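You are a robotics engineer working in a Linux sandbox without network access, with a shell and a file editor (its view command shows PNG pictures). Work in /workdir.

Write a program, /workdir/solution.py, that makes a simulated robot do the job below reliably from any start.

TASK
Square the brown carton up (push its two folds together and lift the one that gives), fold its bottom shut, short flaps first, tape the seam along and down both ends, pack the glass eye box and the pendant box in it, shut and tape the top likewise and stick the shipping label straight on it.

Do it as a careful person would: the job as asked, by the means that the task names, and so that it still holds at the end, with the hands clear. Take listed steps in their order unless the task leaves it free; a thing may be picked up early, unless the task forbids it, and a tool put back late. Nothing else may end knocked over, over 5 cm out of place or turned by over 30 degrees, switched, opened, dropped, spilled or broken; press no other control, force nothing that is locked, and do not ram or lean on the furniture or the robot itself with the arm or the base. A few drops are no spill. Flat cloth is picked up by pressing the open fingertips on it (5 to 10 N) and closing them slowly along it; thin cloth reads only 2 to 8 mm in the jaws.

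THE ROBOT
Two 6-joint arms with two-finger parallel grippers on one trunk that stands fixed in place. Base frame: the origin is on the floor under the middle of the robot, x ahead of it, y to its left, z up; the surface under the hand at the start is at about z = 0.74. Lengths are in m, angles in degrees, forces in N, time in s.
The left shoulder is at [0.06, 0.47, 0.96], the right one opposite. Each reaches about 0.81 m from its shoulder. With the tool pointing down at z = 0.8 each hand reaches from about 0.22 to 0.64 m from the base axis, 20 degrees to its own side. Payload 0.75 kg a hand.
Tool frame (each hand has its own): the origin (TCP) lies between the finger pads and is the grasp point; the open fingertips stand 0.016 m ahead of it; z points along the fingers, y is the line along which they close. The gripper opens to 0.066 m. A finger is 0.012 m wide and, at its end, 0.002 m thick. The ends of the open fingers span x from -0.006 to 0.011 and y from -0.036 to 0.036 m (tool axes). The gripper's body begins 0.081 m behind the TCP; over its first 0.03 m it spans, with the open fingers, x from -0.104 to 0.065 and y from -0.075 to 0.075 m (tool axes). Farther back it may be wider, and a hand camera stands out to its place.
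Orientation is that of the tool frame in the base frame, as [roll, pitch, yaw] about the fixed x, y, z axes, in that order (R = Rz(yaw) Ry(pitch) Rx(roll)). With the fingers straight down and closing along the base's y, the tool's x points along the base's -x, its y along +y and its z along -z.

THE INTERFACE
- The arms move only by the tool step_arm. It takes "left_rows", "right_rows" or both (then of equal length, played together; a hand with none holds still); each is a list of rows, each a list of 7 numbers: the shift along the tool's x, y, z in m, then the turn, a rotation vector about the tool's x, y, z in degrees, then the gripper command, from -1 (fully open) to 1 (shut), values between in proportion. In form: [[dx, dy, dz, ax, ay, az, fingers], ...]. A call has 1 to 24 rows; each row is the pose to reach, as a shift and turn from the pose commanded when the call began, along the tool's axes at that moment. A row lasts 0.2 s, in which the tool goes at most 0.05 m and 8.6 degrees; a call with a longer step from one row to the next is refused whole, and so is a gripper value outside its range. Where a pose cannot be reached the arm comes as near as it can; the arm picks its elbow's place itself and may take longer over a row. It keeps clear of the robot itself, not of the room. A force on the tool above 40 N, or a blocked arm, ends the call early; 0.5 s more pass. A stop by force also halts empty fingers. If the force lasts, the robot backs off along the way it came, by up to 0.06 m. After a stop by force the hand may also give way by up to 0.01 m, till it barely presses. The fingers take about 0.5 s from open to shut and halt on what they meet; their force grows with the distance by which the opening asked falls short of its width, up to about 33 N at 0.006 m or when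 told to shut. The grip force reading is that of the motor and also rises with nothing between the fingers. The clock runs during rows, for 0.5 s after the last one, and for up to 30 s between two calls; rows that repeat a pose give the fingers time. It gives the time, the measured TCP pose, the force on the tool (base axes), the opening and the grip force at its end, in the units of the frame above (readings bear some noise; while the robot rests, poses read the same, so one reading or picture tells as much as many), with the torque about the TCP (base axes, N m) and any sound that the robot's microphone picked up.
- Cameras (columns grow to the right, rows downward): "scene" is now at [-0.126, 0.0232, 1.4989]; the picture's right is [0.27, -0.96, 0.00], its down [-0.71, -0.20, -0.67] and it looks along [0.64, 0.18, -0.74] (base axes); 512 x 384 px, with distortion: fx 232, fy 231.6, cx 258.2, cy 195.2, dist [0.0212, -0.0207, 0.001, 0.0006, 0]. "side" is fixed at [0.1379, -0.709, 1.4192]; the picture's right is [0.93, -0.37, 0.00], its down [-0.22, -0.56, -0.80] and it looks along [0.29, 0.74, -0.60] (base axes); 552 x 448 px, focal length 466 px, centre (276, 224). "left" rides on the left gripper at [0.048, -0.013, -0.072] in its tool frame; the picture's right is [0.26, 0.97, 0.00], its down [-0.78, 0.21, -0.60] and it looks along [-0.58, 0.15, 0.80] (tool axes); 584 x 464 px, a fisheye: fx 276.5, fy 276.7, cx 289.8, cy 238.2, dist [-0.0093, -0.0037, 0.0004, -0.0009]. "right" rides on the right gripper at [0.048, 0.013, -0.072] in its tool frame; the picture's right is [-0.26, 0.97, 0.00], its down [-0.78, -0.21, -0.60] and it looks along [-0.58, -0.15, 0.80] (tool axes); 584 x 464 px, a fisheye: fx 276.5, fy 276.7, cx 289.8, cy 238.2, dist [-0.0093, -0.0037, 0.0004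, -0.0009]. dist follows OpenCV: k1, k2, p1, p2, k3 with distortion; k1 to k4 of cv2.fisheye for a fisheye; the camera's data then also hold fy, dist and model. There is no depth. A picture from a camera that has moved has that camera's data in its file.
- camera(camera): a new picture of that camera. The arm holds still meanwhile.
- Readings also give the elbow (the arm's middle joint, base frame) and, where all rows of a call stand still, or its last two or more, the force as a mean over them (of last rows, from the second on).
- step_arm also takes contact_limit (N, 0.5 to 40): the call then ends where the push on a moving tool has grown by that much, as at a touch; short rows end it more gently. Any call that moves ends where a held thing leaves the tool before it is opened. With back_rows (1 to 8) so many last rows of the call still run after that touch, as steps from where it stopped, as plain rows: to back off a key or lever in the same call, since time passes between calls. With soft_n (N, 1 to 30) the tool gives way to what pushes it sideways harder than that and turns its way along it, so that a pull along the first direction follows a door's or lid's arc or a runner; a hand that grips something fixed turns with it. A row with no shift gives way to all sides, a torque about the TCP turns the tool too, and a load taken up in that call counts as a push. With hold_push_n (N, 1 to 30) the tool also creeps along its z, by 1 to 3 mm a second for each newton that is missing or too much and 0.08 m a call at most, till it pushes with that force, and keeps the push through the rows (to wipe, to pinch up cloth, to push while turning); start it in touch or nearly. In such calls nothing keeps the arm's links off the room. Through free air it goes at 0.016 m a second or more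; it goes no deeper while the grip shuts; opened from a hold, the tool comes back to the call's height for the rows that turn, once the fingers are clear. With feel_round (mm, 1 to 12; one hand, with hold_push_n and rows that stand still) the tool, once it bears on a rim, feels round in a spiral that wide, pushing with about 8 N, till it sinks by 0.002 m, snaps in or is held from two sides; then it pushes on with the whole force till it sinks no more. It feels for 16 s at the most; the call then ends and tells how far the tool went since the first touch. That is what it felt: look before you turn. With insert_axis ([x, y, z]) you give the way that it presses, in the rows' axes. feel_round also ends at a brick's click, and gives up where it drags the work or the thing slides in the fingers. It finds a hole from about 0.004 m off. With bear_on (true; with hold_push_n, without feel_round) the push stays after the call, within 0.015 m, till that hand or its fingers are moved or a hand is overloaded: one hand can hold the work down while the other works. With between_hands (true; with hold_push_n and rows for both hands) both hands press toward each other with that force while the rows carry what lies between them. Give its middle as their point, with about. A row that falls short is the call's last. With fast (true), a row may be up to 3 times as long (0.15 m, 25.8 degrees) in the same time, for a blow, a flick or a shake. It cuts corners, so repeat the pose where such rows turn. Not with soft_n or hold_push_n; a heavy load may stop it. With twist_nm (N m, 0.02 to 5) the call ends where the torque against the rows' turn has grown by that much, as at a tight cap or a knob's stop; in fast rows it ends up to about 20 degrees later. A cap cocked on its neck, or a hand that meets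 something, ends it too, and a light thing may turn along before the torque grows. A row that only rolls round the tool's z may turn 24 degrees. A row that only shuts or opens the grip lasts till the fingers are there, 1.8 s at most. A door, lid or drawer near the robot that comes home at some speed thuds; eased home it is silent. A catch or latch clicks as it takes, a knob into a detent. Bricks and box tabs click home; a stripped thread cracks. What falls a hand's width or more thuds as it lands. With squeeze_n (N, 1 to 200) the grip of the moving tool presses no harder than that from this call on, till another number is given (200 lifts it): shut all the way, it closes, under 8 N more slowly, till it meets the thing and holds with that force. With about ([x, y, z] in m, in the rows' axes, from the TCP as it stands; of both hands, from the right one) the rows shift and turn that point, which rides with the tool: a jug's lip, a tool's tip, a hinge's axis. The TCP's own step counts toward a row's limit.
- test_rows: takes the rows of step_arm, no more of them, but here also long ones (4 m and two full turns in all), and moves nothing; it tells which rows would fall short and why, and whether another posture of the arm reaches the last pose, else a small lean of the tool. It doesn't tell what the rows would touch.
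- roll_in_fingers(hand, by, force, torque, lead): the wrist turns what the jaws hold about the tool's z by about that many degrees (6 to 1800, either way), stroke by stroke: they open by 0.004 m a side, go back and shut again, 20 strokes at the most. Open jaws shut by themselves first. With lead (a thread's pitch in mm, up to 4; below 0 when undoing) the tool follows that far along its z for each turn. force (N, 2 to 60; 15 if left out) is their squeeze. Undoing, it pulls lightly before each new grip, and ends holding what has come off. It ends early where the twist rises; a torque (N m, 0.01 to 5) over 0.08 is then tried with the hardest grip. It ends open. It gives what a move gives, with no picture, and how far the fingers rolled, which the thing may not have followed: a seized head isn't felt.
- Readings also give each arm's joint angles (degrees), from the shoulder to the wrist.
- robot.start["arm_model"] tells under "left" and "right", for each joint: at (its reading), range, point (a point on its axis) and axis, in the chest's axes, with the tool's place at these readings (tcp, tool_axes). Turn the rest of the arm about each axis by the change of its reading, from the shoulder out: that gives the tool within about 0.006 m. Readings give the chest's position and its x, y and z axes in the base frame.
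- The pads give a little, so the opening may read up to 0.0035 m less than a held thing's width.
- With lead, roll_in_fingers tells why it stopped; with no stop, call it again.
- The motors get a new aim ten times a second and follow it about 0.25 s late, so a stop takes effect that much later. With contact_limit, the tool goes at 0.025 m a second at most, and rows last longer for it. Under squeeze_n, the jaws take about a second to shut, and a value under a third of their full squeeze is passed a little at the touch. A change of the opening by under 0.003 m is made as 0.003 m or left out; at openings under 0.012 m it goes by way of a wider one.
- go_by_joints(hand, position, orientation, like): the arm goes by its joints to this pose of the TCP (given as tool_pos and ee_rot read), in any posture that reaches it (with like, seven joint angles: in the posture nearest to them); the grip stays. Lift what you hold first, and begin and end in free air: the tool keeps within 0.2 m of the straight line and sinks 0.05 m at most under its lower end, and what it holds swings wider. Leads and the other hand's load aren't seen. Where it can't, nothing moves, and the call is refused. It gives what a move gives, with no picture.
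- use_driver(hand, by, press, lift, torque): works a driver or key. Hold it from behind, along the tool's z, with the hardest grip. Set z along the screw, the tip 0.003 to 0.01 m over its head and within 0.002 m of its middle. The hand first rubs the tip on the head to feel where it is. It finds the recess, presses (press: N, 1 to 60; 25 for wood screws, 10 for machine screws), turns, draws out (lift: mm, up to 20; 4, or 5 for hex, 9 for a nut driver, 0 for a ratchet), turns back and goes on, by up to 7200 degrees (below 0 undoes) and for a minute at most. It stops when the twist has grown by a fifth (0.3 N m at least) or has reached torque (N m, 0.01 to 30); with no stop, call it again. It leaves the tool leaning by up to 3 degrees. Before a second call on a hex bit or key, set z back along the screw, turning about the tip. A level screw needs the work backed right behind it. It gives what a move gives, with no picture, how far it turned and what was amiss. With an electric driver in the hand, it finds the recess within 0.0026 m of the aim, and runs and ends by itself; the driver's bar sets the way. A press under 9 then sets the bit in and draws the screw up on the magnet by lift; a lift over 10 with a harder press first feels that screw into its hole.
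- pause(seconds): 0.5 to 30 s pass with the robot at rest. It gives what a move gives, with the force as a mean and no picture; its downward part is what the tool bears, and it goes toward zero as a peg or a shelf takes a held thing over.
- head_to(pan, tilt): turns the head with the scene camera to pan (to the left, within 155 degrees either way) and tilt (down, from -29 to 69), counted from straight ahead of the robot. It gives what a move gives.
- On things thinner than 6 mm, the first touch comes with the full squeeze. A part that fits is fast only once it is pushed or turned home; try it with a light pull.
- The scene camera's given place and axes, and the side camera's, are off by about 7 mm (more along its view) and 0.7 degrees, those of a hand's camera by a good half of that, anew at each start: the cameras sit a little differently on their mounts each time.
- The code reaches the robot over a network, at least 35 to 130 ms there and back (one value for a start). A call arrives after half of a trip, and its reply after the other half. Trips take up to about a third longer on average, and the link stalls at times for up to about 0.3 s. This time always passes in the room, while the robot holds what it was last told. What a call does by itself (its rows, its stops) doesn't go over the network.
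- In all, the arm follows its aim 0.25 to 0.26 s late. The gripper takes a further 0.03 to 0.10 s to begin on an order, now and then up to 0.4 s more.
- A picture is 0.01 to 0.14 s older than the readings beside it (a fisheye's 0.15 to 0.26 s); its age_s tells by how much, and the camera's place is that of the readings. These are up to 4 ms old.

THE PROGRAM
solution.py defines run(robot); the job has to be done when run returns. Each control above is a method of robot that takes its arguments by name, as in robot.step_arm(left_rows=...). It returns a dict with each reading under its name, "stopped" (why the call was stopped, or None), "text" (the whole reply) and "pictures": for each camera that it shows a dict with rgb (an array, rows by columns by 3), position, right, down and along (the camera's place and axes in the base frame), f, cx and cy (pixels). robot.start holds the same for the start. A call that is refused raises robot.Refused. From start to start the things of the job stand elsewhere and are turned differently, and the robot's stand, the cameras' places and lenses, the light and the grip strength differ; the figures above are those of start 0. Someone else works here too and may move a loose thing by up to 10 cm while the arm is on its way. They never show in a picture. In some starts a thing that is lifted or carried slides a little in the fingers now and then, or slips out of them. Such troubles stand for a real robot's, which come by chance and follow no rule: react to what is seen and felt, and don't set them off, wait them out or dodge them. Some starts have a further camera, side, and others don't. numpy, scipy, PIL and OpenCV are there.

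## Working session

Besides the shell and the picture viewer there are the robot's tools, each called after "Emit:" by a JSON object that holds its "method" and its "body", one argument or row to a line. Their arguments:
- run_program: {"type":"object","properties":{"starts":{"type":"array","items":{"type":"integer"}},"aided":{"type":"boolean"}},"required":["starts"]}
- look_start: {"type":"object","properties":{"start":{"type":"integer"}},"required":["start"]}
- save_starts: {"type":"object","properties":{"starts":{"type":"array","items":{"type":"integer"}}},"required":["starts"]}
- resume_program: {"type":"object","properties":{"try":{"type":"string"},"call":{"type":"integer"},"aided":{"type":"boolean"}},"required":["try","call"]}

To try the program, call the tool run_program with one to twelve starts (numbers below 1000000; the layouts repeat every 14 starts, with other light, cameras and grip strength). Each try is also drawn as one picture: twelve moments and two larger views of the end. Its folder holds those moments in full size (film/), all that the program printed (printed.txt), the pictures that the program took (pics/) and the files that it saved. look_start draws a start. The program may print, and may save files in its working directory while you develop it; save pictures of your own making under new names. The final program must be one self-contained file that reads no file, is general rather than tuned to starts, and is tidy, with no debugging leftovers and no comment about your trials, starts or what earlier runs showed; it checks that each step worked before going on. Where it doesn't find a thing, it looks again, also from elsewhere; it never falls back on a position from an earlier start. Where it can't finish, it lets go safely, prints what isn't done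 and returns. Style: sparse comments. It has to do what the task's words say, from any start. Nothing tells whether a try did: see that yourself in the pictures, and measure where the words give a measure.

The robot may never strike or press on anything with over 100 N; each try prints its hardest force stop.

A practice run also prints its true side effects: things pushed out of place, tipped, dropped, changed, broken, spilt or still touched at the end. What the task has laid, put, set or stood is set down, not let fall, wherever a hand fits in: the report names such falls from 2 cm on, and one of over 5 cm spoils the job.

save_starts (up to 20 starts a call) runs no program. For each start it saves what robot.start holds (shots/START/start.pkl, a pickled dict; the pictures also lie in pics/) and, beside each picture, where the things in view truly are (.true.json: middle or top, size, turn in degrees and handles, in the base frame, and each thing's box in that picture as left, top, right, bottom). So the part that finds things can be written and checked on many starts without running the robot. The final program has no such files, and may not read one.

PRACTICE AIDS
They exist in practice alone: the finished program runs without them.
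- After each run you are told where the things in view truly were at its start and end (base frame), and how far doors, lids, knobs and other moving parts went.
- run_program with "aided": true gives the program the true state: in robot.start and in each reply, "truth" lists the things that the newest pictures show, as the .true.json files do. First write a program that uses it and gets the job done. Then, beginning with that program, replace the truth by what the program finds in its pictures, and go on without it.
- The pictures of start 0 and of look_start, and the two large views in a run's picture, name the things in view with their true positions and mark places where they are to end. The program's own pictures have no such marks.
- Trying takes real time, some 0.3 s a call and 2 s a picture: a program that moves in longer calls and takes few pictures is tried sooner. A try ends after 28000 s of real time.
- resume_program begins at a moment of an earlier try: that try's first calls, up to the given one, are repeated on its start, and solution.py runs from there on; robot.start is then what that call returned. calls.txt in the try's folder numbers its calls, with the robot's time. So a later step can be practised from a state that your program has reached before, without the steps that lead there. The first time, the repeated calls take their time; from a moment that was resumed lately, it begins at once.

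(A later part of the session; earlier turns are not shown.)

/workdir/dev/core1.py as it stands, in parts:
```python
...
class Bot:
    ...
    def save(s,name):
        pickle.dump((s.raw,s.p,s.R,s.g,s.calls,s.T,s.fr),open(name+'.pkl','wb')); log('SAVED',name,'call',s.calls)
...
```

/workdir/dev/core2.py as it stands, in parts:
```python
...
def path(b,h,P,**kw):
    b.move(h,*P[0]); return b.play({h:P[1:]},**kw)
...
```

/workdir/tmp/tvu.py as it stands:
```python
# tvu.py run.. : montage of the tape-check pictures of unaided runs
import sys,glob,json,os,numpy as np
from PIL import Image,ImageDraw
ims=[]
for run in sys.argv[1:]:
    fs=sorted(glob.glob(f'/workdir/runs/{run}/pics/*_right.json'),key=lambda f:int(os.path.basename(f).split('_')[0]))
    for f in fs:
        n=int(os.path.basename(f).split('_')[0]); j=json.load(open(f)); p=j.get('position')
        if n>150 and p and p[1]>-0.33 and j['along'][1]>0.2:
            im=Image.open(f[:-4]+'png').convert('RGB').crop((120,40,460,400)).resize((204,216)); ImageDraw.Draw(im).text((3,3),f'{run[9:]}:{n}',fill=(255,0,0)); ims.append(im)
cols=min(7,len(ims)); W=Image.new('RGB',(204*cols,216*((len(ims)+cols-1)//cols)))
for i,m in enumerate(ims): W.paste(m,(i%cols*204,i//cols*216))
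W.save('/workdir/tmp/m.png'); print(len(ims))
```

View /workdir/tmp/m1.png

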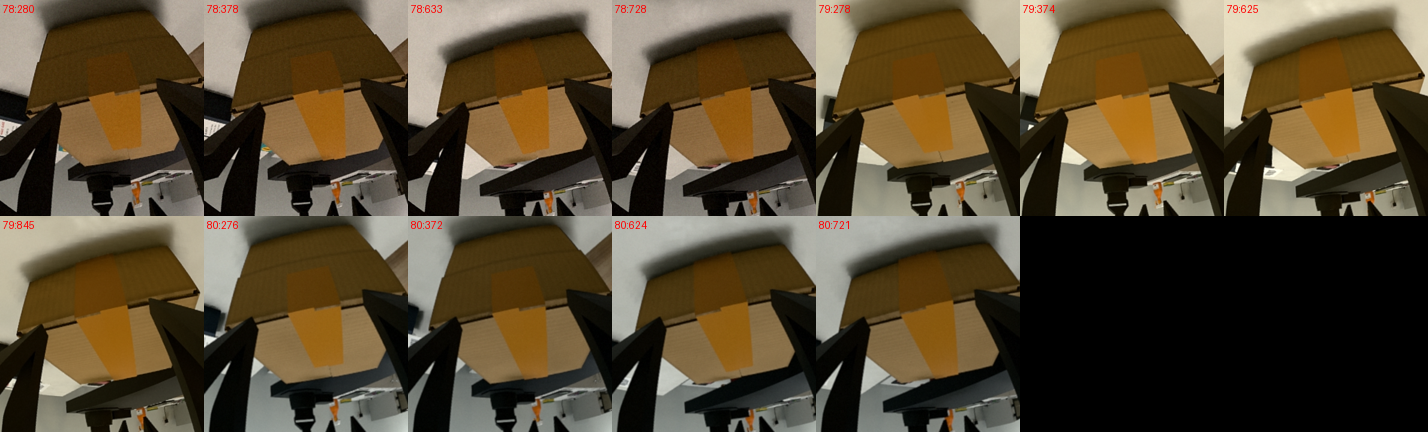

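View /workdir/tmp/m2.png

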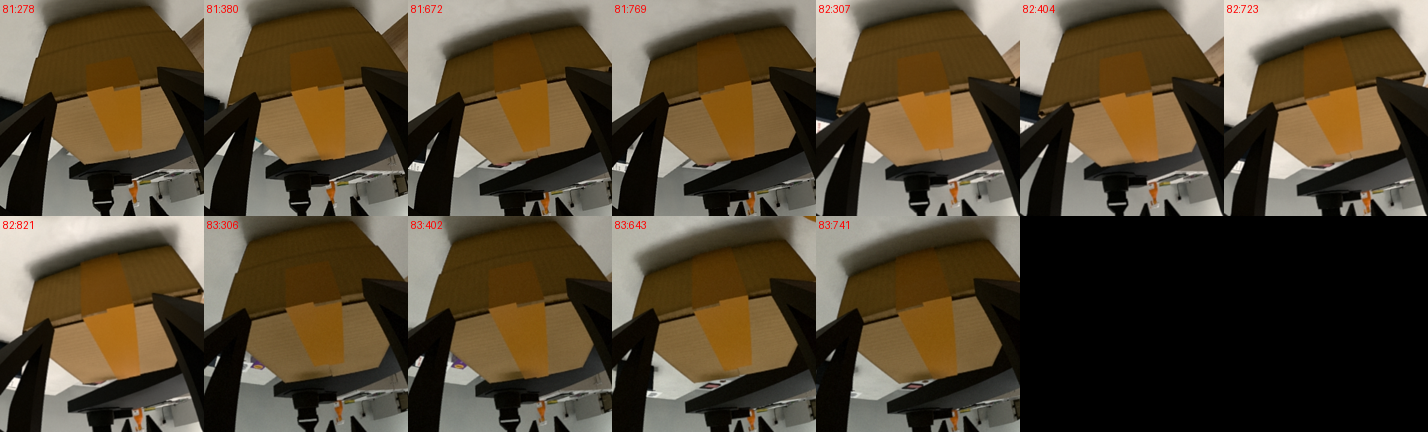

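View /workdir/runs/133_start82/film.png

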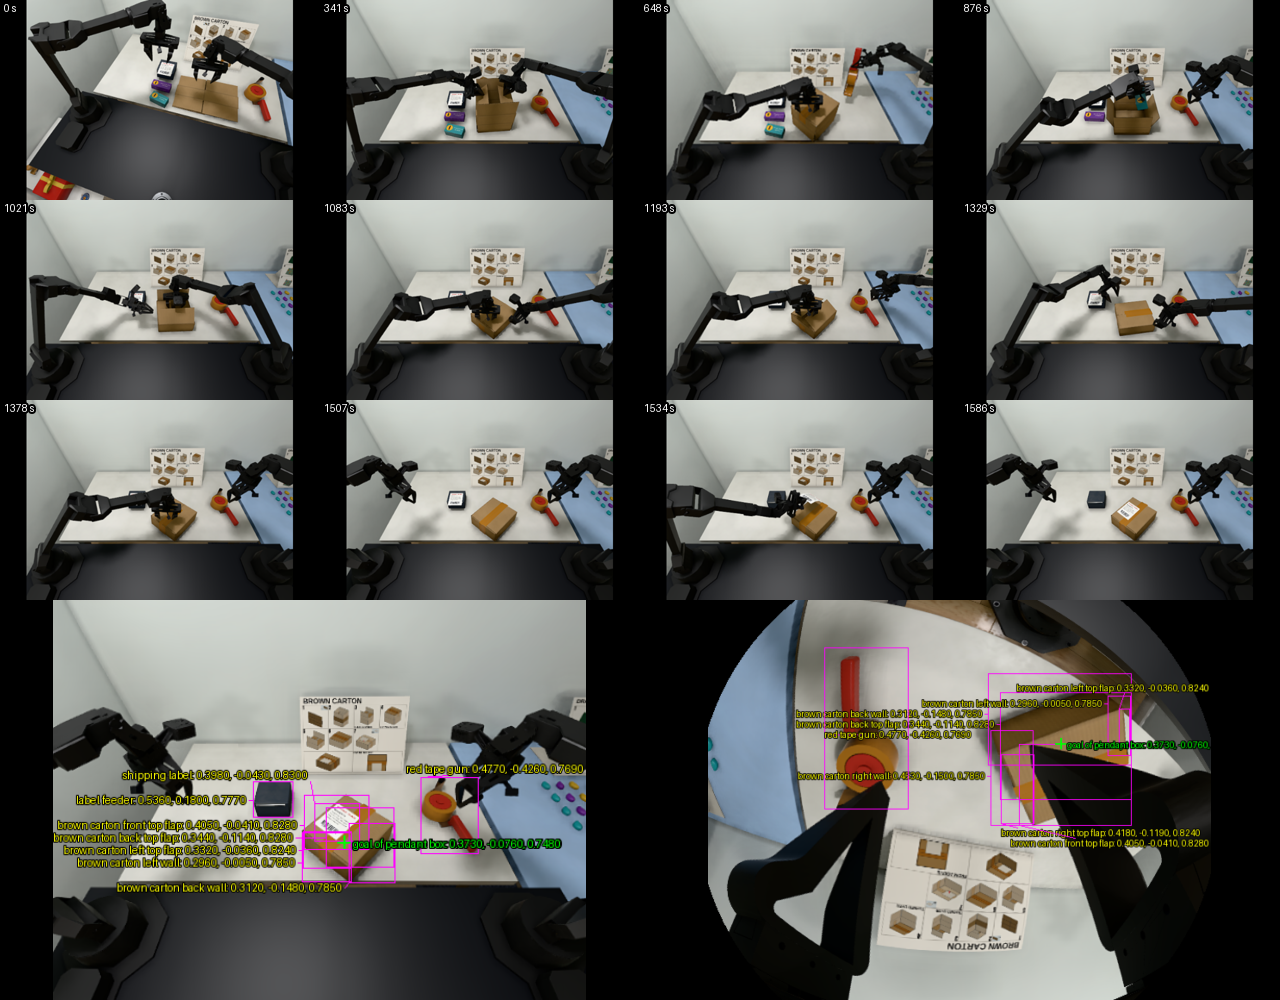

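View /workdir/runs/133_start79/film.png

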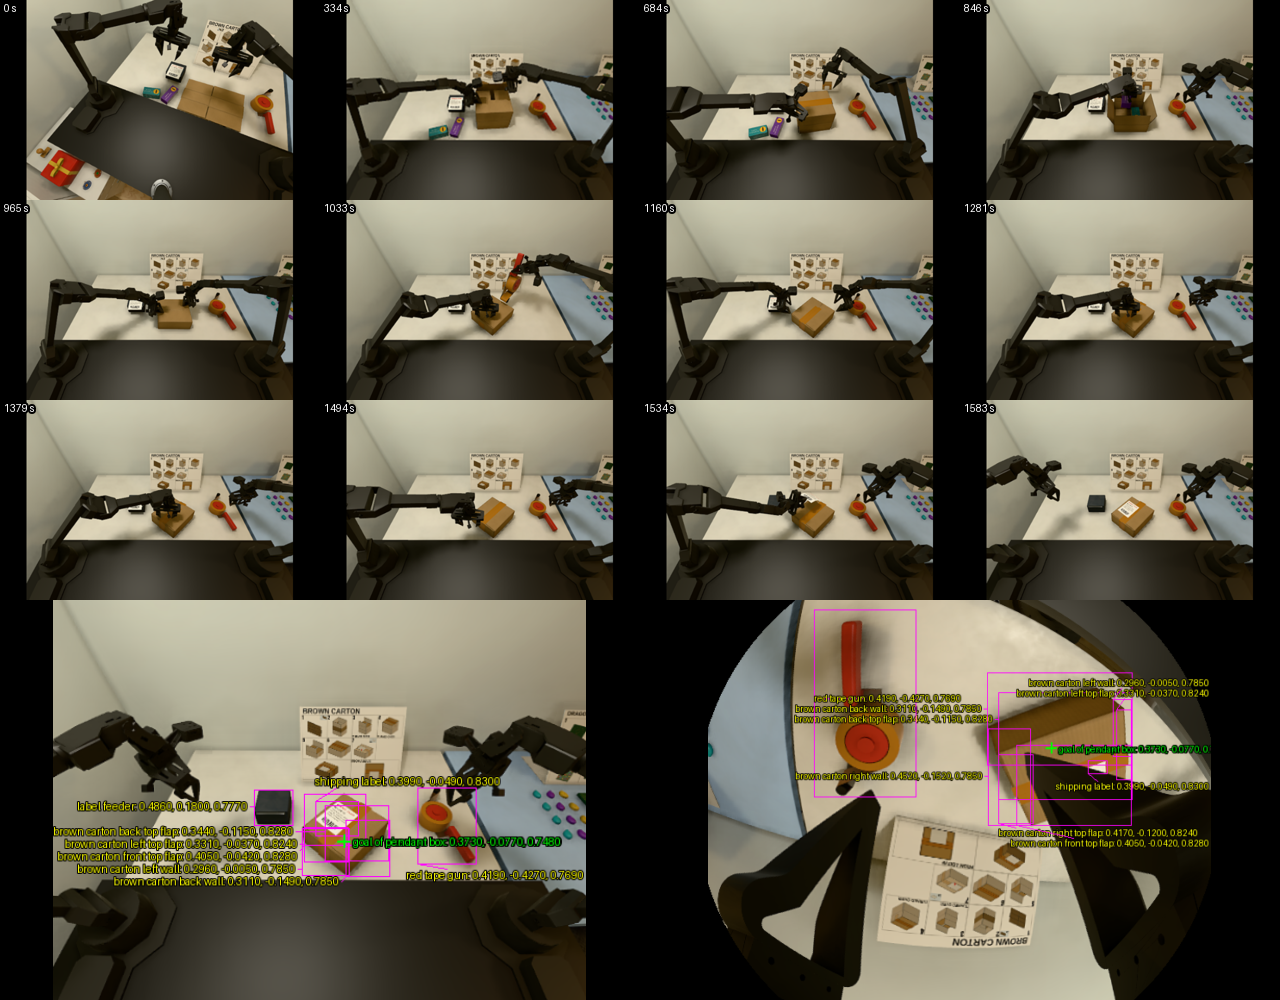

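```bash
cd /workdir; grep -n -i "stop\|left the" runs/133_start82/calls.txt | head -20 | cut -c1-260; echo; grep -n -i "left the" runs/133_start81/calls.txt | head | cut -c1-260; head -5 runs/133_start81/calls.txt | cut -c1-200; ls runs/133_start81
```

```text
1 0.8 s go_by_joints
2 1.6 s go_by_joints
3 3.9 s step_arm
4 5.0 s head_to
5 5.1 s camera
calls.txt
film
film.png
pics
printed.txt
solution.py
```

Emit:
{"method": "run_program", "body": {
  "starts": [84,85,86,87,88,89]
}}

```text
start 84: the program ran to its end; ended at 1368 s after 735 calls; force stops 0; side effects: none; picture: runs/134_start84/film.png
truly, at the start (base frame, m): brown carton middle [0.412, -0.028, 0.742], turned -90.0 degrees; glass eye box middle [0.297, 0.156, 0.765], turned -52.0 degrees; brown carton inside top [0.375, -0.028, 0.836], turned -90.0 degrees; pendant box middle [0.402, 0.206, 0.76], turned 94.0 degrees; shipping label middle [0.51, 0.18, 0.815], turned -90.0 degrees; brown carton left bottom flap middle [0.326, -0.015, 0.749], turned to 0.0 degrees (shut 90.0, open 0.0); brown carton front bottom flap middle [0.322, -0.028, 0.742], turned to 0.0 degrees (shut 90.0, open 0.0); label feeder middle [0.536, 0.18, 0.777], turned -90.0 degrees; brown carton left wall middle [0.412, -0.015, 0.749], turned to 2.0 degrees (shut 90.0, open 0.0); brown carton back bottom flap middle [0.322, -0.212, 0.752], turned to 0.0 degrees (shut 90.0, open 0.0); brown carton back wall middle [0.412, -0.212, 0.752], turned to 178.0 degrees (shut 90.0, open 0.0); brown carton right bottom flap middle [0.326, -0.225, 0.745], turned to -0.0 degrees (shut 90.0, open 0.0); brown carton left top flap middle [0.498, -0.015, 0.749], turned to 0.0 degrees (shut 90.0, open 0.0); brown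 carton right wall middle [0.412, -0.225, 0.745], turned to 2.0 degrees (shut 90.0, open 0.0); brown carton front top flap middle [0.502, -0.028, 0.742], turned to 0.0 degrees (shut 90.0, open 0.0); brown carton back top flap middle [0.502, -0.212, 0.752], turned to 0.0 degrees (shut 90.0, open 0.0)
truly, at the end (base frame, m): brown carton middle [0.435, -0.012, 0.785], turned -45.0 degrees; glass eye box middle [0.33, -0.052, 0.772], turned -131.0 degrees; brown carton inside top [0.369, -0.079, 0.748], turned -45.0 degrees; pendant box middle [0.375, -0.119, 0.767], turned 44.0 degrees; shipping label middle [0.405, -0.051, 0.83], turned -134.0 degrees; brown carton back top flap middle [0.34, -0.117, 0.828], turned to 89.9 degrees (shut 90.0, open 0.0); brown carton back wall middle [0.307, -0.15, 0.785], turned to 91.8 degrees (shut 90.0, open 0.0); brown carton right top flap middle [0.413, -0.124, 0.824], turned to 90.0 degrees (shut 90.0, open 0.0); brown carton right wall middle [0.447, -0.156, 0.785], turned to 88.2 degrees (shut 90.0, open 0.0); red tape gun middle [0.475, -0.425, 0.769], turned 11.0 degrees; brown carton left top flap middle [0.329, -0.038, 0.824], turned to 90.0 degrees (shut 90.0, open 0.0); brown carton front top flap middle [0.402, -0.045, 0.828], turned to 90.2 degrees (shut 90.0, open 0.0); brown carton back bottom flap middle [0.34, -0.117, 0.742], turned to 90.0 degrees (shut 90.0, open 0.0); brown carton right bottom flap middle [0.413, -0.124, 0.745], turned to 89.7 degrees (shut 90.0, open 0.0); label feeder middle [0.536, 0.18, 0.777], turned -90.0 degrees; brown carton left wall middle [0.295, -0.006, 0.785], turned to 88.2 degrees (shut 90.0, open 0.0)
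truly, parts that move: brown carton left bottom flap turns from 90 (shut) to 0 (open) degrees: 0 at the start, -40.6 to 96.1 on the way, 89.7 at the end; brown carton front bottom flap turns from 90 (shut) to 0 (open) degrees: 0 at the start, -0.9 to 90.3 on the way, 90 at the end; brown carton left wall turns from 90 (shut) to 0 (open) degrees: 2 at the start, 2 to 135 on the way, 88.2 at the end; brown carton back bottom flap turns from 90 (shut) to 0 (open) degrees: 0 at the start, -5.2 to 90.3 on the way, 90 at the end; brown carton back wall turns from 90 (shut) to 0 (open) degrees: 178 at the start, 45 to 178 on the way, 91.8 at the end; brown carton right bottom flap turns from 90 (shut) to 0 (open) degrees: -0 at the start, -40.6 to 93.9 on the way, 89.7 at the end; brown carton left top flap turns from 90 (shut) to 0 (open) degrees: 0 at the start, -40.6 to 95 on the way, 90 at the end; brown carton right wall turns from 90 (shut) to 0 (open) degrees: 2 at the start, 2 to 135 on the way, 88.2 at the end
The carton is packed, taped and labelled.

start 85: the program ran to its end; ended at 1464 s after 768 calls; force stops 0; side effects: none; picture: runs/134_start85/film.png
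truly, at the start (base frame, m): brown carton middle [0.39, -0.009, 0.742], turned -88.0 degrees; glass eye box middle [0.313, 0.257, 0.765], turned 107.0 degrees; brown carton inside top [0.352, -0.01, 0.836], turned -88.0 degrees; pendant box middle [0.423, 0.271, 0.76], turned -88.0 degrees; shipping label middle [0.579, 0.175, 0.815], turned -74.0 degrees; brown carton left bottom flap middle [0.303, 0.001, 0.749], turned to 0.0 degrees (shut 90.0, open 0.0); brown carton front bottom flap middle [0.299, -0.012, 0.742], turned to 0.0 degrees (shut 90.0, open 0.0); brown carton left wall middle [0.389, 0.004, 0.749], turned to 2.0 degrees (shut 90.0, open 0.0); brown carton back bottom flap middle [0.306, -0.197, 0.752], turned to 0.0 degrees (shut 90.0, open 0.0); brown carton right bottom flap middle [0.31, -0.209, 0.745], turned to -0.0 degrees (shut 90.0, open 0.0); brown carton back wall middle [0.396, -0.193, 0.752], turned to 178.0 degrees (shut 90.0, open 0.0); label feeder middle [0.604, 0.182, 0.777], turned -74.0 degrees; brown carton right wall middle [0.396, -0.206, 0.745], turned to 2.0 degrees (shut 90.0, open 0.0); brown carton left top flap middle [0.475, 0.007, 0.749], turned to 0.0 degrees (shut 90.0, open 0.0); brown carton front top flap middle [0.48, -0.006, 0.742], turned to 0.0 degrees (shut 90.0, open 0.0); brown carton back top flap middle [0.486, -0.19, 0.752], turned to 0.0 degrees (shut 90.0, open 0.0)
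truly, at the end (base frame, m): brown carton middle [0.439, 0.0, 0.785], turned -43.0 degrees; glass eye box middle [0.336, -0.043, 0.772], turned 50.0 degrees; brown carton inside top [0.374, -0.068, 0.748], turned -43.0 degrees; pendant box middle [0.394, -0.1, 0.767], turned -133.0 degrees; shipping label middle [0.405, -0.038, 0.83], turned -132.0 degrees; brown carton back top flap middle [0.346, -0.106, 0.828], turned to 90.0 degrees (shut 90.0, open 0.0); brown carton back wall middle [0.313, -0.141, 0.785], turned to 91.7 degrees (shut 90.0, open 0.0); brown carton right top flap middle [0.419, -0.112, 0.824], turned to 90.0 degrees (shut 90.0, open 0.0); brown carton right wall middle [0.454, -0.143, 0.785], turned to 88.3 degrees (shut 90.0, open 0.0); brown carton left top flap middle [0.333, -0.028, 0.824], turned to 90.0 degrees (shut 90.0, open 0.0); brown carton back bottom flap middle [0.346, -0.106, 0.742], turned to 90.0 degrees (shut 90.0, open 0.0); brown carton front top flap middle [0.407, -0.034, 0.828], turned to 90.2 degrees (shut 90.0, open 0.0); brown carton right bottom flap middle [0.419, -0.112, 0.745], turned to 89.7 degrees (shut 90.0, open 0.0); red tape gun middle [0.577, -0.381, 0.769], turned -1.0 degrees; brown carton left wall middle [0.298, 0.003, 0.785], turned to 88.3 degrees (shut 90.0, open 0.0); brown carton left bottom flap middle [0.333, -0.028, 0.745], turned to 89.7 degrees (shut 90.0, open 0.0)
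truly, parts that move: brown carton left bottom flap turns from 90 (shut) to 0 (open) degrees: 0 at the start, -41.9 to 94.6 on the way, 89.7 at the end; brown carton front bottom flap turns from 90 (shut) to 0 (open) degrees: 0 at the start, -1.9 to 90.4 on the way, 90 at the end; brown carton left wall turns from 90 (shut) to 0 (open) degrees: 2 at the start, 2 to 135 on the way, 88.3 at the end; brown carton back bottom flap turns from 90 (shut) to 0 (open) degrees: 0 at the start, -5.2 to 90.3 on the way, 90 at the end; brown carton right bottom flap turns from 90 (shut) to 0 (open) degrees: -0 at the start, -40.8 to 94.4 on the way, 89.7 at the end; brown carton back wall turns from 90 (shut) to 0 (open) degrees: 178 at the start, 45 to 178 on the way, 91.7 at the end; brown carton right wall turns from 90 (shut) to 0 (open) degrees: 2 at the start, 2 to 135 on the way, 88.3 at the end; brown carton left top flap turns from 90 (shut) to 0 (open) degrees: 0 at the start, -40.3 to 94.8 on the way, 90 at the end
stopped in row 7 (right hand): the held thing left the tool; the commanded pose is now the measured one; trying again
The carton is packed, taped and labelled.

start 86: the program ran to its end; ended at 1584 s after 815 calls; force stops 0; side effects: none; picture: runs/134_start86/film.png
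truly, at the start (base frame, m): brown carton middle [0.308, 0.085, 0.742], turned -88.0 degrees; glass eye box middle [0.254, 0.326, 0.765], turned -88.0 degrees; brown carton inside top [0.271, 0.084, 0.836], turned -88.0 degrees; pendant box middle [0.361, 0.31, 0.76], turned -102.0 degrees; shipping label middle [0.508, 0.294, 0.815], turned -114.0 degrees; brown carton left wall middle [0.307, 0.097, 0.749], turned to 2.0 degrees (shut 90.0, open 0.0); brown carton left bottom flap middle [0.221, 0.095, 0.749], turned to 0.0 degrees (shut 90.0, open 0.0); brown carton front bottom flap middle [0.218, 0.082, 0.742], turned to 0.0 degrees (shut 90.0, open 0.0); brown carton left top flap middle [0.394, 0.1, 0.749], turned to 0.0 degrees (shut 90.0, open 0.0); brown carton front top flap middle [0.398, 0.087, 0.742], turned to 0.0 degrees (shut 90.0, open 0.0); brown carton back wall middle [0.313, -0.1, 0.752], turned to 178.0 degrees (shut 90.0, open 0.0); brown carton back bottom flap middle [0.223, -0.103, 0.752], turned to 0.0 degrees (shut 90.0, open 0.0); brown carton back top flap middle [0.403, -0.098, 0.752], turned to 0.0 degrees (shut 90.0, open 0.0); label feeder middle [0.531, 0.284, 0.777], turned -114.0 degrees; red tape gun middle [0.414, -0.314, 0.769], turned 3.0 degrees
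truly, at the end (base frame, m): brown carton middle [0.434, -0.012, 0.785], turned -44.0 degrees; glass eye box middle [0.324, -0.058, 0.772], turned 54.0 degrees; brown carton inside top [0.368, -0.079, 0.748], turned -44.0 degrees; pendant box middle [0.385, -0.112, 0.767], turned 46.0 degrees; shipping label middle [0.401, -0.051, 0.83], turned -135.0 degrees; brown carton back top flap middle [0.339, -0.117, 0.828], turned to 89.7 degrees (shut 90.0, open 0.0); red tape gun middle [0.412, -0.313, 0.769], turned 4.0 degrees; brown carton back wall middle [0.306, -0.15, 0.785], turned to 91.6 degrees (shut 90.0, open 0.0); brown carton right top flap middle [0.412, -0.124, 0.824], turned to 89.9 degrees (shut 90.0, open 0.0); brown carton right wall middle [0.446, -0.156, 0.785], turned to 88.4 degrees (shut 90.0, open 0.0); label feeder middle [0.531, 0.284, 0.777], turned -114.0 degrees; brown carton left top flap middle [0.328, -0.038, 0.824], turned to 89.9 degrees (shut 90.0, open 0.0); brown carton front top flap middle [0.402, -0.045, 0.828], turned to 90.2 degrees (shut 90.0, open 0.0); brown carton back bottom flap middle [0.339, -0.117, 0.742], turned to 90.0 degrees (shut 90.0, open 0.0); brown carton right bottom flap middle [0.412, -0.124, 0.745], turned to 89.7 degrees (shut 90.0, open 0.0); brown carton left wall middle [0.294, -0.006, 0.785], turned to 88.4 degrees (shut 90.0, open 0.0)
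truly, parts that move: brown carton left wall turns from 90 (shut) to 0 (open) degrees: 2 at the start, 2 to 135 on the way, 88.4 at the end; brown carton left bottom flap turns from 90 (shut) to 0 (open) degrees: 0 at the start, -41 to 96.2 on the way, 89.7 at the end; brown carton front bottom flap turns from 90 (shut) to 0 (open) degrees: 0 at the start, -0.7 to 90.4 on the way, 90 at the end; brown carton left top flap turns from 90 (shut) to 0 (open) degrees: 0 at the start, -41.3 to 96.8 on the way, 89.9 at the end; brown carton front top flap turns from 90 (shut) to 0 (open) degrees: 0 at the start, -3.9 to 90.4 on the way, 90.2 at the end; brown carton back wall turns from 90 (shut) to 0 (open) degrees: 178 at the start, 45 to 178 on the way, 91.6 at the end; brown carton back bottom flap turns from 90 (shut) to 0 (open) degrees: 0 at the start, -5.4 to 90.3 on the way, 90 at the end; brown carton back top flap turns from 90 (shut) to 0 (open) degrees: 0 at the start, -5.7 to 90.3 on the way, 89.7 at the end
stopped in row 19 (right hand): the held thing left the tool; the commanded pose is now the measured one; trying again
The carton is packed, taped and labelled.

start 87: the program ran to its end; ended at 1386 s after 730 calls; force stops 0; side effects: none; picture: runs/134_start87/film.png
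truly, at the start (base frame, m): brown carton middle [0.408, -0.042, 0.742], turned -76.0 degrees; glass eye box middle [0.307, 0.154, 0.765], turned -81.0 degrees; brown carton inside top [0.372, -0.051, 0.836], turned -76.0 degrees; pendant box middle [0.402, 0.176, 0.76], turned -92.0 degrees; shipping label middle [0.559, 0.195, 0.815], turned -115.0 degrees; brown carton left bottom flap middle [0.321, -0.05, 0.749], turned to 0.0 degrees (shut 90.0, open 0.0); brown carton front bottom flap middle [0.32, -0.063, 0.742], turned to 0.0 degrees (shut 90.0, open 0.0); brown carton left wall middle [0.405, -0.03, 0.749], turned to 2.0 degrees (shut 90.0, open 0.0); brown carton back bottom flap middle [0.364, -0.243, 0.752], turned to 0.0 degrees (shut 90.0, open 0.0); brown carton left top flap middle [0.489, -0.01, 0.749], turned to 0.0 degrees (shut 90.0, open 0.0); brown carton back wall middle [0.451, -0.222, 0.752], turned to 178.0 degrees (shut 90.0, open 0.0); brown carton front top flap middle [0.495, -0.021, 0.742], turned to 0.0 degrees (shut 90.0, open 0.0); brown carton back top flap middle [0.539, -0.201, 0.752], turned to 0.0 degrees (shut 90.0, open 0.0); label feeder middle [0.583, 0.184, 0.777], turned -115.0 degrees
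truly, at the end (base frame, m): brown carton middle [0.437, -0.008, 0.785], turned -43.0 degrees; glass eye box middle [0.325, -0.061, 0.772], turned -134.0 degrees; brown carton inside top [0.373, -0.077, 0.748], turned -43.0 degrees; pendant box middle [0.395, -0.107, 0.767], turned -132.0 degrees; shipping label middle [0.406, -0.046, 0.83], turned -133.0 degrees; brown carton back top flap middle [0.344, -0.115, 0.828], turned to 89.9 degrees (shut 90.0, open 0.0); brown carton back wall middle [0.312, -0.149, 0.785], turned to 91.7 degrees (shut 90.0, open 0.0); brown carton right top flap middle [0.417, -0.12, 0.824], turned to 90.0 degrees (shut 90.0, open 0.0); brown carton right wall middle [0.452, -0.152, 0.785], turned to 88.3 degrees (shut 90.0, open 0.0); brown carton left top flap middle [0.332, -0.036, 0.824], turned to 90.0 degrees (shut 90.0, open 0.0); brown carton back bottom flap middle [0.344, -0.115, 0.742], turned to 90.0 degrees (shut 90.0, open 0.0); brown carton front top flap middle [0.405, -0.042, 0.828], turned to 90.2 degrees (shut 90.0, open 0.0); brown carton right bottom flap middle [0.417, -0.12, 0.745], turned to 89.8 degrees (shut 90.0, open 0.0); brown carton left wall middle [0.297, -0.005, 0.785], turned to 88.3 degrees (shut 90.0, open 0.0); brown carton left bottom flap middle [0.332, -0.036, 0.745], turned to 89.7 degrees (shut 90.0, open 0.0); label feeder middle [0.583, 0.184, 0.777], turned -115.0 degrees
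truly, parts that move: brown carton left bottom flap turns from 90 (shut) to 0 (open) degrees: 0 at the start, -41.5 to 93.9 on the way, 89.7 at the end; brown carton front bottom flap turns from 90 (shut) to 0 (open) degrees: 0 at the start, -2.2 to 90.4 on the way, 90 at the end; brown carton left wall turns from 90 (shut) to 0 (open) degrees: 2 at the start, 2 to 135 on the way, 88.3 at the end; brown carton back bottom flap turns from 90 (shut) to 0 (open) degrees: 0 at the start, -5.5 to 90.3 on the way, 90 at the end; brown carton left top flap turns from 90 (shut) to 0 (open) degrees: 0 at the start, -40.8 to 95.8 on the way, 90 at the end; brown carton back wall turns from 90 (shut) to 0 (open) degrees: 178 at the start, 45 to 178 on the way, 91.7 at the end; brown carton front top flap turns from 90 (shut) to 0 (open) degrees: 0 at the start, -4 to 90.4 on the way, 90.2 at the end; brown carton back top flap turns from 90 (shut) to 0 (open) degrees: 0 at the start, -5.7 to 90.3 on the way, 89.9 at the end
The carton is packed, taped and labelled.

start 88: the program ran to its end; ended at 1364 s after 734 calls; force stops 0; side effects: none; picture: runs/134_start88/film.png
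truly, at the start (base frame, m): brown carton middle [0.392, -0.062, 0.742], turned -97.0 degrees; glass eye box middle [0.315, 0.233, 0.765], turned -82.0 degrees; brown carton inside top [0.355, -0.058, 0.836], turned -97.0 degrees; pendant box middle [0.407, 0.163, 0.76], turned -105.0 degrees; shipping label middle [0.53, 0.164, 0.815], turned -98.0 degrees; brown carton left bottom flap middle [0.308, -0.039, 0.749], turned to 0.0 degrees (shut 90.0, open 0.0); brown carton back bottom flap middle [0.279, -0.234, 0.752], turned to 0.0 degrees (shut 90.0, open 0.0); brown carton front bottom flap middle [0.303, -0.051, 0.742], turned to 0.0 degrees (shut 90.0, open 0.0); brown carton left wall middle [0.394, -0.05, 0.749], turned to 2.0 degrees (shut 90.0, open 0.0); brown carton back wall middle [0.369, -0.246, 0.752], turned to 178.0 degrees (shut 90.0, open 0.0); brown carton left top flap middle [0.479, -0.061, 0.749], turned to 0.0 degrees (shut 90.0, open 0.0); brown carton back top flap middle [0.458, -0.257, 0.752], turned to 0.0 degrees (shut 90.0, open 0.0); brown carton front top flap middle [0.482, -0.074, 0.742], turned to 0.0 degrees (shut 90.0, open 0.0); label feeder middle [0.556, 0.16, 0.777], turned -98.0 degrees; red tape gun middle [0.486, -0.427, 0.769], turned 5.0 degrees
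truly, at the end (base frame, m): brown carton middle [0.436, -0.007, 0.785], turned -43.0 degrees; glass eye box middle [0.323, -0.053, 0.772], turned -134.0 degrees; brown carton inside top [0.371, -0.076, 0.748], turned -43.0 degrees; pendant box middle [0.389, -0.106, 0.767], turned -133.0 degrees; shipping label middle [0.404, -0.049, 0.83], turned -134.0 degrees; brown carton back top flap middle [0.343, -0.114, 0.828], turned to 90.0 degrees (shut 90.0, open 0.0); brown carton back wall middle [0.31, -0.149, 0.785], turned to 91.7 degrees (shut 90.0, open 0.0); brown carton right top flap middle [0.416, -0.12, 0.824], turned to 89.9 degrees (shut 90.0, open 0.0); brown carton right wall middle [0.451, -0.151, 0.785], turned to 88.3 degrees (shut 90.0, open 0.0); red tape gun middle [0.485, -0.432, 0.769], turned 5.0 degrees; brown carton left top flap middle [0.33, -0.036, 0.824], turned to 89.9 degrees (shut 90.0, open 0.0); brown carton back bottom flap middle [0.343, -0.114, 0.742], turned to 90.0 degrees (shut 90.0, open 0.0); brown carton front top flap middle [0.403, -0.042, 0.828], turned to 90.2 degrees (shut 90.0, open 0.0); brown carton right bottom flap middle [0.416, -0.12, 0.745], turned to 89.7 degrees (shut 90.0, open 0.0); label feeder middle [0.556, 0.16, 0.777], turned -98.0 degrees; brown carton left wall middle [0.295, -0.005, 0.785], turned to 88.3 degrees (shut 90.0, open 0.0)
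truly, parts that move: brown carton left bottom flap turns from 90 (shut) to 0 (open) degrees: 0 at the start, -41.2 to 96.3 on the way, 89.7 at the end; brown carton back bottom flap turns from 90 (shut) to 0 (open) degrees: 0 at the start, -4.6 to 90.3 on the way, 90 at the end; brown carton front bottom flap turns from 90 (shut) to 0 (open) degrees: 0 at the start, -1 to 90.4 on the way, 90 at the end; brown carton left wall turns from 90 (shut) to 0 (open) degrees: 2 at the start, 2 to 135 on the way, 88.3 at the end; brown carton back wall turns from 90 (shut) to 0 (open) degrees: 178 at the start, 45 to 178 on the way, 91.7 at the end; brown carton left top flap turns from 90 (shut) to 0 (open) degrees: 0 at the start, -40.3 to 96.7 on the way, 89.9 at the end; brown carton back top flap turns from 90 (shut) to 0 (open) degrees: 0 at the start, -5.8 to 90.3 on the way, 90 at the end; brown carton front top flap turns from 90 (shut) to 0 (open) degrees: 0 at the start, -3.6 to 90.4 on the way, 90.2 at the end
The carton is packed, taped and labelled.

start 89: the program ran to its end; ended at 1388 s after 727 calls; force stops 0; side effects: none; picture: runs/134_start89/film.png
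truly, at the start (base frame, m): glass eye box middle [0.294, 0.199, 0.765], turned 90.0 degrees; brown carton inside top [0.402, 0.005, 0.836], turned -107.0 degrees; pendant box middle [0.446, 0.246, 0.76], turned 51.0 degrees; shipping label middle [0.575, 0.215, 0.815], turned -75.0 degrees; brown carton back bottom flap middle [0.297, -0.156, 0.752], turned to 0.0 degrees (shut 90.0, open 0.0); brown carton left bottom flap middle [0.359, 0.032, 0.749], turned to 0.0 degrees (shut 90.0, open 0.0); brown carton front bottom flap middle [0.351, 0.021, 0.742], turned to 0.0 degrees (shut 90.0, open 0.0); brown carton right bottom flap middle [0.296, -0.169, 0.745], turned to -0.0 degrees (shut 90.0, open 0.0); brown carton back wall middle [0.383, -0.183, 0.752], turned to 178.0 degrees (shut 90.0, open 0.0); brown carton left wall middle [0.441, 0.006, 0.749], turned to 2.0 degrees (shut 90.0, open 0.0); brown carton right wall middle [0.379, -0.195, 0.745], turned to 2.0 degrees (shut 90.0, open 0.0); label feeder middle [0.6, 0.222, 0.777], turned -75.0 degrees; brown carton back top flap middle [0.469, -0.209, 0.752], turned to 0.0 degrees (shut 90.0, open 0.0); brown carton left top flap middle [0.524, -0.02, 0.749], turned to 0.0 degrees (shut 90.0, open 0.0); brown carton right top flap middle [0.461, -0.22, 0.745], turned to -0.0 degrees (shut 90.0, open 0.0); brown carton front top flap middle [0.524, -0.033, 0.742], turned to 0.0 degrees (shut 90.0, open 0.0)
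truly, at the end (base frame, m): brown carton middle [0.438, -0.012, 0.785], turned -44.0 degrees; glass eye box middle [0.331, -0.058, 0.772], turned 49.0 degrees; brown carton inside top [0.372, -0.079, 0.748], turned -44.0 degrees; pendant box middle [0.388, -0.114, 0.767], turned -133.0 degrees; shipping label middle [0.404, -0.049, 0.83], turned -134.0 degrees; brown carton back top flap middle [0.343, -0.117, 0.828], turned to 89.9 degrees (shut 90.0, open 0.0); brown carton back wall middle [0.311, -0.151, 0.785], turned to 91.8 degrees (shut 90.0, open 0.0); brown carton right top flap middle [0.416, -0.124, 0.824], turned to 90.0 degrees (shut 90.0, open 0.0); brown carton right wall middle [0.451, -0.156, 0.785], turned to 88.2 degrees (shut 90.0, open 0.0); red tape gun middle [0.519, -0.348, 0.769], turned 33.0 degrees; brown carton left top flap middle [0.332, -0.039, 0.824], turned to 90.0 degrees (shut 90.0, open 0.0); brown carton front top flap middle [0.405, -0.045, 0.828], turned to 90.2 degrees (shut 90.0, open 0.0); brown carton back bottom flap middle [0.343, -0.117, 0.742], turned to 90.0 degrees (shut 90.0, open 0.0); brown carton right bottom flap middle [0.416, -0.124, 0.745], turned to 89.7 degrees (shut 90.0, open 0.0); brown carton left wall middle [0.297, -0.007, 0.785], turned to 88.2 degrees (shut 90.0, open 0.0); label feeder middle [0.6, 0.222, 0.777], turned -75.0 degrees
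truly, parts that move: brown carton back bottom flap turns from 90 (shut) to 0 (open) degrees: 0 at the start, -4.6 to 90.3 on the way, 90 at the end; brown carton left bottom flap turns from 90 (shut) to 0 (open) degrees: 0 at the start, -40.9 to 94.7 on the way, 89.7 at the end; brown carton front bottom flap turns from 90 (shut) to 0 (open) degrees: 0 at the start, -1.5 to 90.3 on the way, 90 at the end; brown carton right bottom flap turns from 90 (shut) to 0 (open) degrees: -0 at the start, -41 to 92.9 on the way, 89.7 at the end; brown carton back wall turns from 90 (shut) to 0 (open) degrees: 178 at the start, 45 to 178 on the way, 91.8 at the end; brown carton left wall turns from 90 (shut) to 0 (open) degrees: 2 at the start, 2 to 135 on the way, 88.2 at the end; brown carton right wall turns from 90 (shut) to 0 (open) degrees: 2 at the start, 2 to 135 on the way, 88.2 at the end; brown carton back top flap turns from 90 (shut) to 0 (open) degrees: 0 at the start, -5.9 to 90.3 on the way, 89.9 at the end
The carton is packed, taped and labelled.
```

```bash
cd /workdir; cat runs/133_start82/printed.txt; for r in 82 81; do echo $r; ls runs/133_start$r/pics | grep png | sed 's/.png//' | tr '\n' ' ' | cut -c1-2500; echo; done; grep -c . runs/133_start82/calls.txt; sed -n '60,64p' runs/133_start82/calls.txt
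```

```text
stopped in row 22 (left hand): the force on the tool passed its limit at 40 N (the readings are from after the stop); the commanded pose is now the measured one; trying again
the tape did not take on the end wall; trying again
stopped in row 7 (right hand): the force on the tool passed its limit at 40 N (the readings are from after the stop); the commanded pose is now the measured one; trying again
The carton is packed, taped and labelled.
82
000_left 000_right 000_scene 000_side 006_scene 007_scene 011_left 015_left 018_left 023_left 027_left 030_left 034_left 038_left 042_scene 046_right 050_right 053_right 058_right 062_right 065_right 069_right 073_right 077_scene 078_scene 079_scene 080_scene 081_scene 083_scene 111_scene 112_scene 114_scene 118_scene 143_scene 150_scene 159_scene 162_scene 168_scene 176_scene 184_scene 190_scene 196_scene 198_scene 203_scene 211_scene 215_scene 224_scene 228_scene 232_scene 236_scene 243_scene 246_scene 249_right 251_right 266_scene 267_scene 304_scene 307_right 311_scene 317_scene 320_scene 327_scene 330_scene 336_scene 340_scene 345_right 348_right 364_scene 365_scene 401_scene 404_right 409_scene 415_scene 419_scene 425_scene 435_scene 448_scene 452_scene 461_scene 464_scene 466_scene 470_left 472_left 478_scene 482_scene 495_left 496_scene 501_left 503_left 514_scene 517_scene 530_left 533_scene 541_scene 547_scene 553_scene 555_scene 560_scene 568_scene 572_scene 581_scene 585_scene 589_scene 593_scene 600_scene 603_scene 605_right 607_right 621_scene 622_scene 658_scene 661_scene 666_right 669_right 683_scene 684_scene 720_scene 723_right 726_scene 732_scene 735_scene 742_scene 746_scene 752_scene 756_scene 761_right 765_right 782_scene 783_scene 818_scene 821_right 823_scene 824_scene 839_scene 840_scene 861_scene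 862_scene 

81
000_left 000_right 000_scene 000_side 006_scene 007_scene 011_left 015_left 018_left 023_left 027_left 030_left 034_left 038_left 042_scene 046_right 050_right 053_right 058_right 062_right 065_right 069_right 073_right 077_scene 078_scene 079_scene 080_scene 081_scene 083_scene 109_scene 116_scene 125_scene 128_scene 134_scene 142_scene 151_scene 157_scene 163_scene 165_scene 170_scene 179_scene 183_scene 193_scene 197_scene 201_scene 205_scene 212_scene 215_scene 218_right 220_right 235_scene 236_scene 273_scene 278_right 281_scene 287_scene 290_scene 297_scene 301_scene 307_scene 311_scene 317_right 319_right 337_scene 338_scene 375_scene 380_right 383_scene 389_scene 400_scene 414_scene 417_scene 426_scene 430_scene 432_scene 436_left 441_left 452_scene 454_left 456_scene 458_scene 468_scene 472_left 474_left 480_scene 483_scene 494_left 495_scene 506_scene 510_left 513_left 520_scene 523_scene 536_left 540_scene 548_scene 554_scene 560_scene 562_scene 567_scene 575_scene 579_scene 588_scene 592_scene 596_scene 600_scene 607_scene 610_scene 613_right 615_right 632_scene 633_scene 669_scene 672_right 676_scene 682_scene 686_scene 693_scene 696_scene 702_scene 707_scene 713_right 715_right 729_scene 730_scene 765_scene 769_right 772_scene 773_scene 787_scene 788_scene 811_scene 812_scene 

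829
60 102.0 s step_arm
61 103.3 s step_arm
62 103.4 s camera
63 133.5 s camera
64 134.2 s camera
```

```bash
cd /workdir; cmp solution.py tmp/final_133.py && cmp solution.py runs/134_start89/solution.py && echo same; python3 tmp/tvu.py 134_start84 134_start85 134_start86; cp tmp/m.png tmp/m1.png; python3 tmp/tvu.py 134_start87 134_start88 134_start89; cp tmp/m.png tmp/m2.png; for r in 85 86; do echo $r; ls runs/134_start$r/pics | grep png | sed 's/.png//' | tr '\n' ' ' | cut -c1-2500; echo; done
```

```text
same
14
12
85
000_left 000_right 000_scene 000_side 006_scene 007_scene 011_left 015_left 018_left 023_left 027_left 030_left 034_left 038_left 042_scene 046_right 050_right 053_right 058_right 062_right 065_right 069_right 073_right 077_scene 078_scene 079_scene 080_scene 081_scene 083_scene 110_scene 116_scene 126_scene 129_scene 135_scene 143_scene 152_scene 158_scene 164_scene 166_scene 171_scene 180_scene 184_scene 194_scene 198_scene 202_scene 206_scene 213_scene 216_scene 219_right 222_right 241_scene 242_scene 279_scene 283_right 286_scene 292_scene 295_scene 302_scene 305_scene 311_scene 315_scene 321_right 326_right 341_scene 342_scene 379_scene 383_right 387_scene 393_scene 396_scene 402_scene 412_scene 424_scene 427_scene 436_scene 439_scene 441_scene 446_left 449_left 456_scene 459_scene 472_left 473_scene 477_left 480_left 486_scene 489_scene 500_left 503_scene 511_scene 517_scene 523_scene 525_scene 530_scene 538_scene 542_scene 551_scene 555_scene 559_scene 563_scene 570_scene 573_scene 576_right 581_right 597_scene 598_scene 634_scene 638_right 642_scene 648_scene 651_scene 658_scene 661_scene 667_scene 671_scene 677_right 682_right 693_scene 695_scene 698_scene 704_right 709_right 725_scene 726_scene 761_scene 765_right 767_scene 768_scene 781_scene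 782_scene 801_scene 802_scene 

86
000_left 000_right 000_scene 000_side 006_scene 007_scene 011_left 015_left 018_left 023_left 027_left 030_left 034_left 038_left 042_scene 046_right 050_right 053_right 058_right 062_right 065_right 069_right 073_right 077_scene 078_scene 079_scene 080_scene 081_scene 084_scene 111_scene 117_scene 127_scene 130_scene 136_scene 144_scene 153_scene 159_scene 165_scene 167_scene 172_scene 181_scene 185_scene 195_scene 199_scene 203_scene 207_scene 214_scene 217_scene 220_right 222_right 237_scene 238_scene 275_scene 279_right 282_scene 288_scene 292_scene 299_scene 303_scene 309_scene 313_scene 319_right 321_right 338_scene 339_scene 376_scene 380_right 383_scene 389_scene 393_scene 399_scene 407_scene 420_scene 423_scene 432_scene 435_scene 437_scene 441_left 443_left 449_scene 452_scene 465_left 466_scene 471_left 473_left 479_scene 483_scene 493_left 496_scene 504_scene 510_scene 516_scene 518_scene 523_scene 531_scene 535_scene 544_scene 548_scene 552_scene 556_scene 563_scene 566_scene 569_right 574_right 588_scene 589_scene 625_scene 630_right 633_scene 639_scene 643_scene 650_scene 653_scene 659_scene 663_scene 669_right 671_right 685_scene 687_scene 690_right 693_right 696_right 699_scene 702_scene 715_scene 724_scene 726_scene 729_right 732_right 735_right 747_scene 750_right 752_right 769_scene 770_scene 805_scene 810_right 812_scene 813_scene 825_scene 826_scene 847_scene 848_scene 
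```

View /workdir/tmp/m1.png

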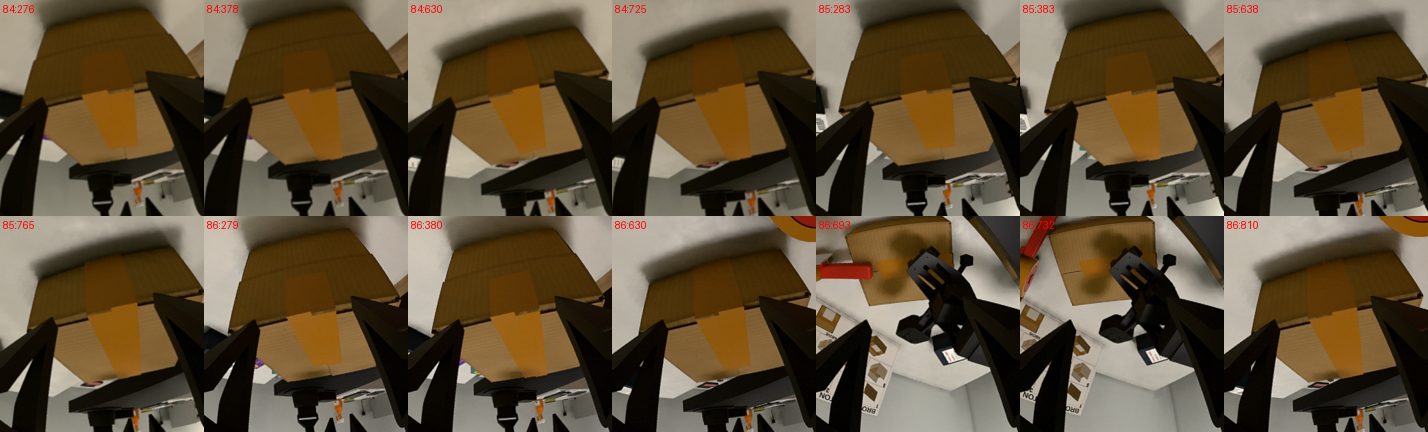

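View /workdir/tmp/m2.png

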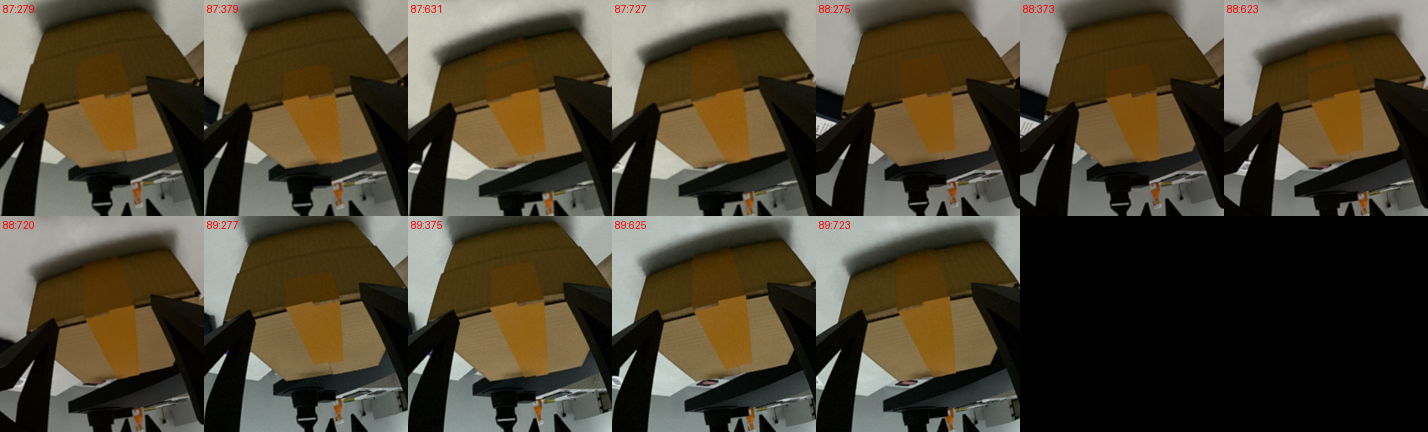

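```bash
cd /workdir; cat > tmp/mm.py <<'E'
from PIL import Image,ImageDraw
import glob,os
def mont(items,out,cols,size=(340,255),crop=None):
    ims=[]
    for r,n in items:
        im=Image.open(f'runs/{r}/pics/{n}.png').convert('RGB')
        if crop and 'scene' in n: im=im.crop(crop)
        im=im.resize(size,Image.LANCZOS); ImageDraw.Draw(im).text((3,3),f'{r[9:]}:{n}',fill=(255,0,0)); ims.append(im)
    W=Image.new('RGB',(size[0]*cols,size[1]*((len(ims)+cols-1)//cols)))
    for i,m in enumerate(ims): W.paste(m,(i%cols*size[0],i//cols*size[1]))
    W.save(out)
mont([('133_start81',n) for n in ('432_scene','452_scene','454_left','458_scene')]+
     [('134_start85',n) for n in ('671_scene','693_scene','695_scene','698_scene')]+
     [('134_start86',n) for n in ('663_scene','685_scene','699_scene','747_scene')]+
     [('133_start82',n) for n in ('083_scene','111_scene','622_scene','658_scene')],'tmp/m1.png',4,crop=(100,60,440,315))
items=[]
for r in sorted(glob.glob('runs/13[34]_start*')):
    f=sorted(glob.glob(r+'/pics/*_scene.png'))[-1]
    items.append((os.path.basename(r),os.path.basename(f)[:-4]))
mont(items,'tmp/m2.png',4,crop=(150,120,390,300))
E
python3 tmp/mm.py
```

```text
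(no output)
```

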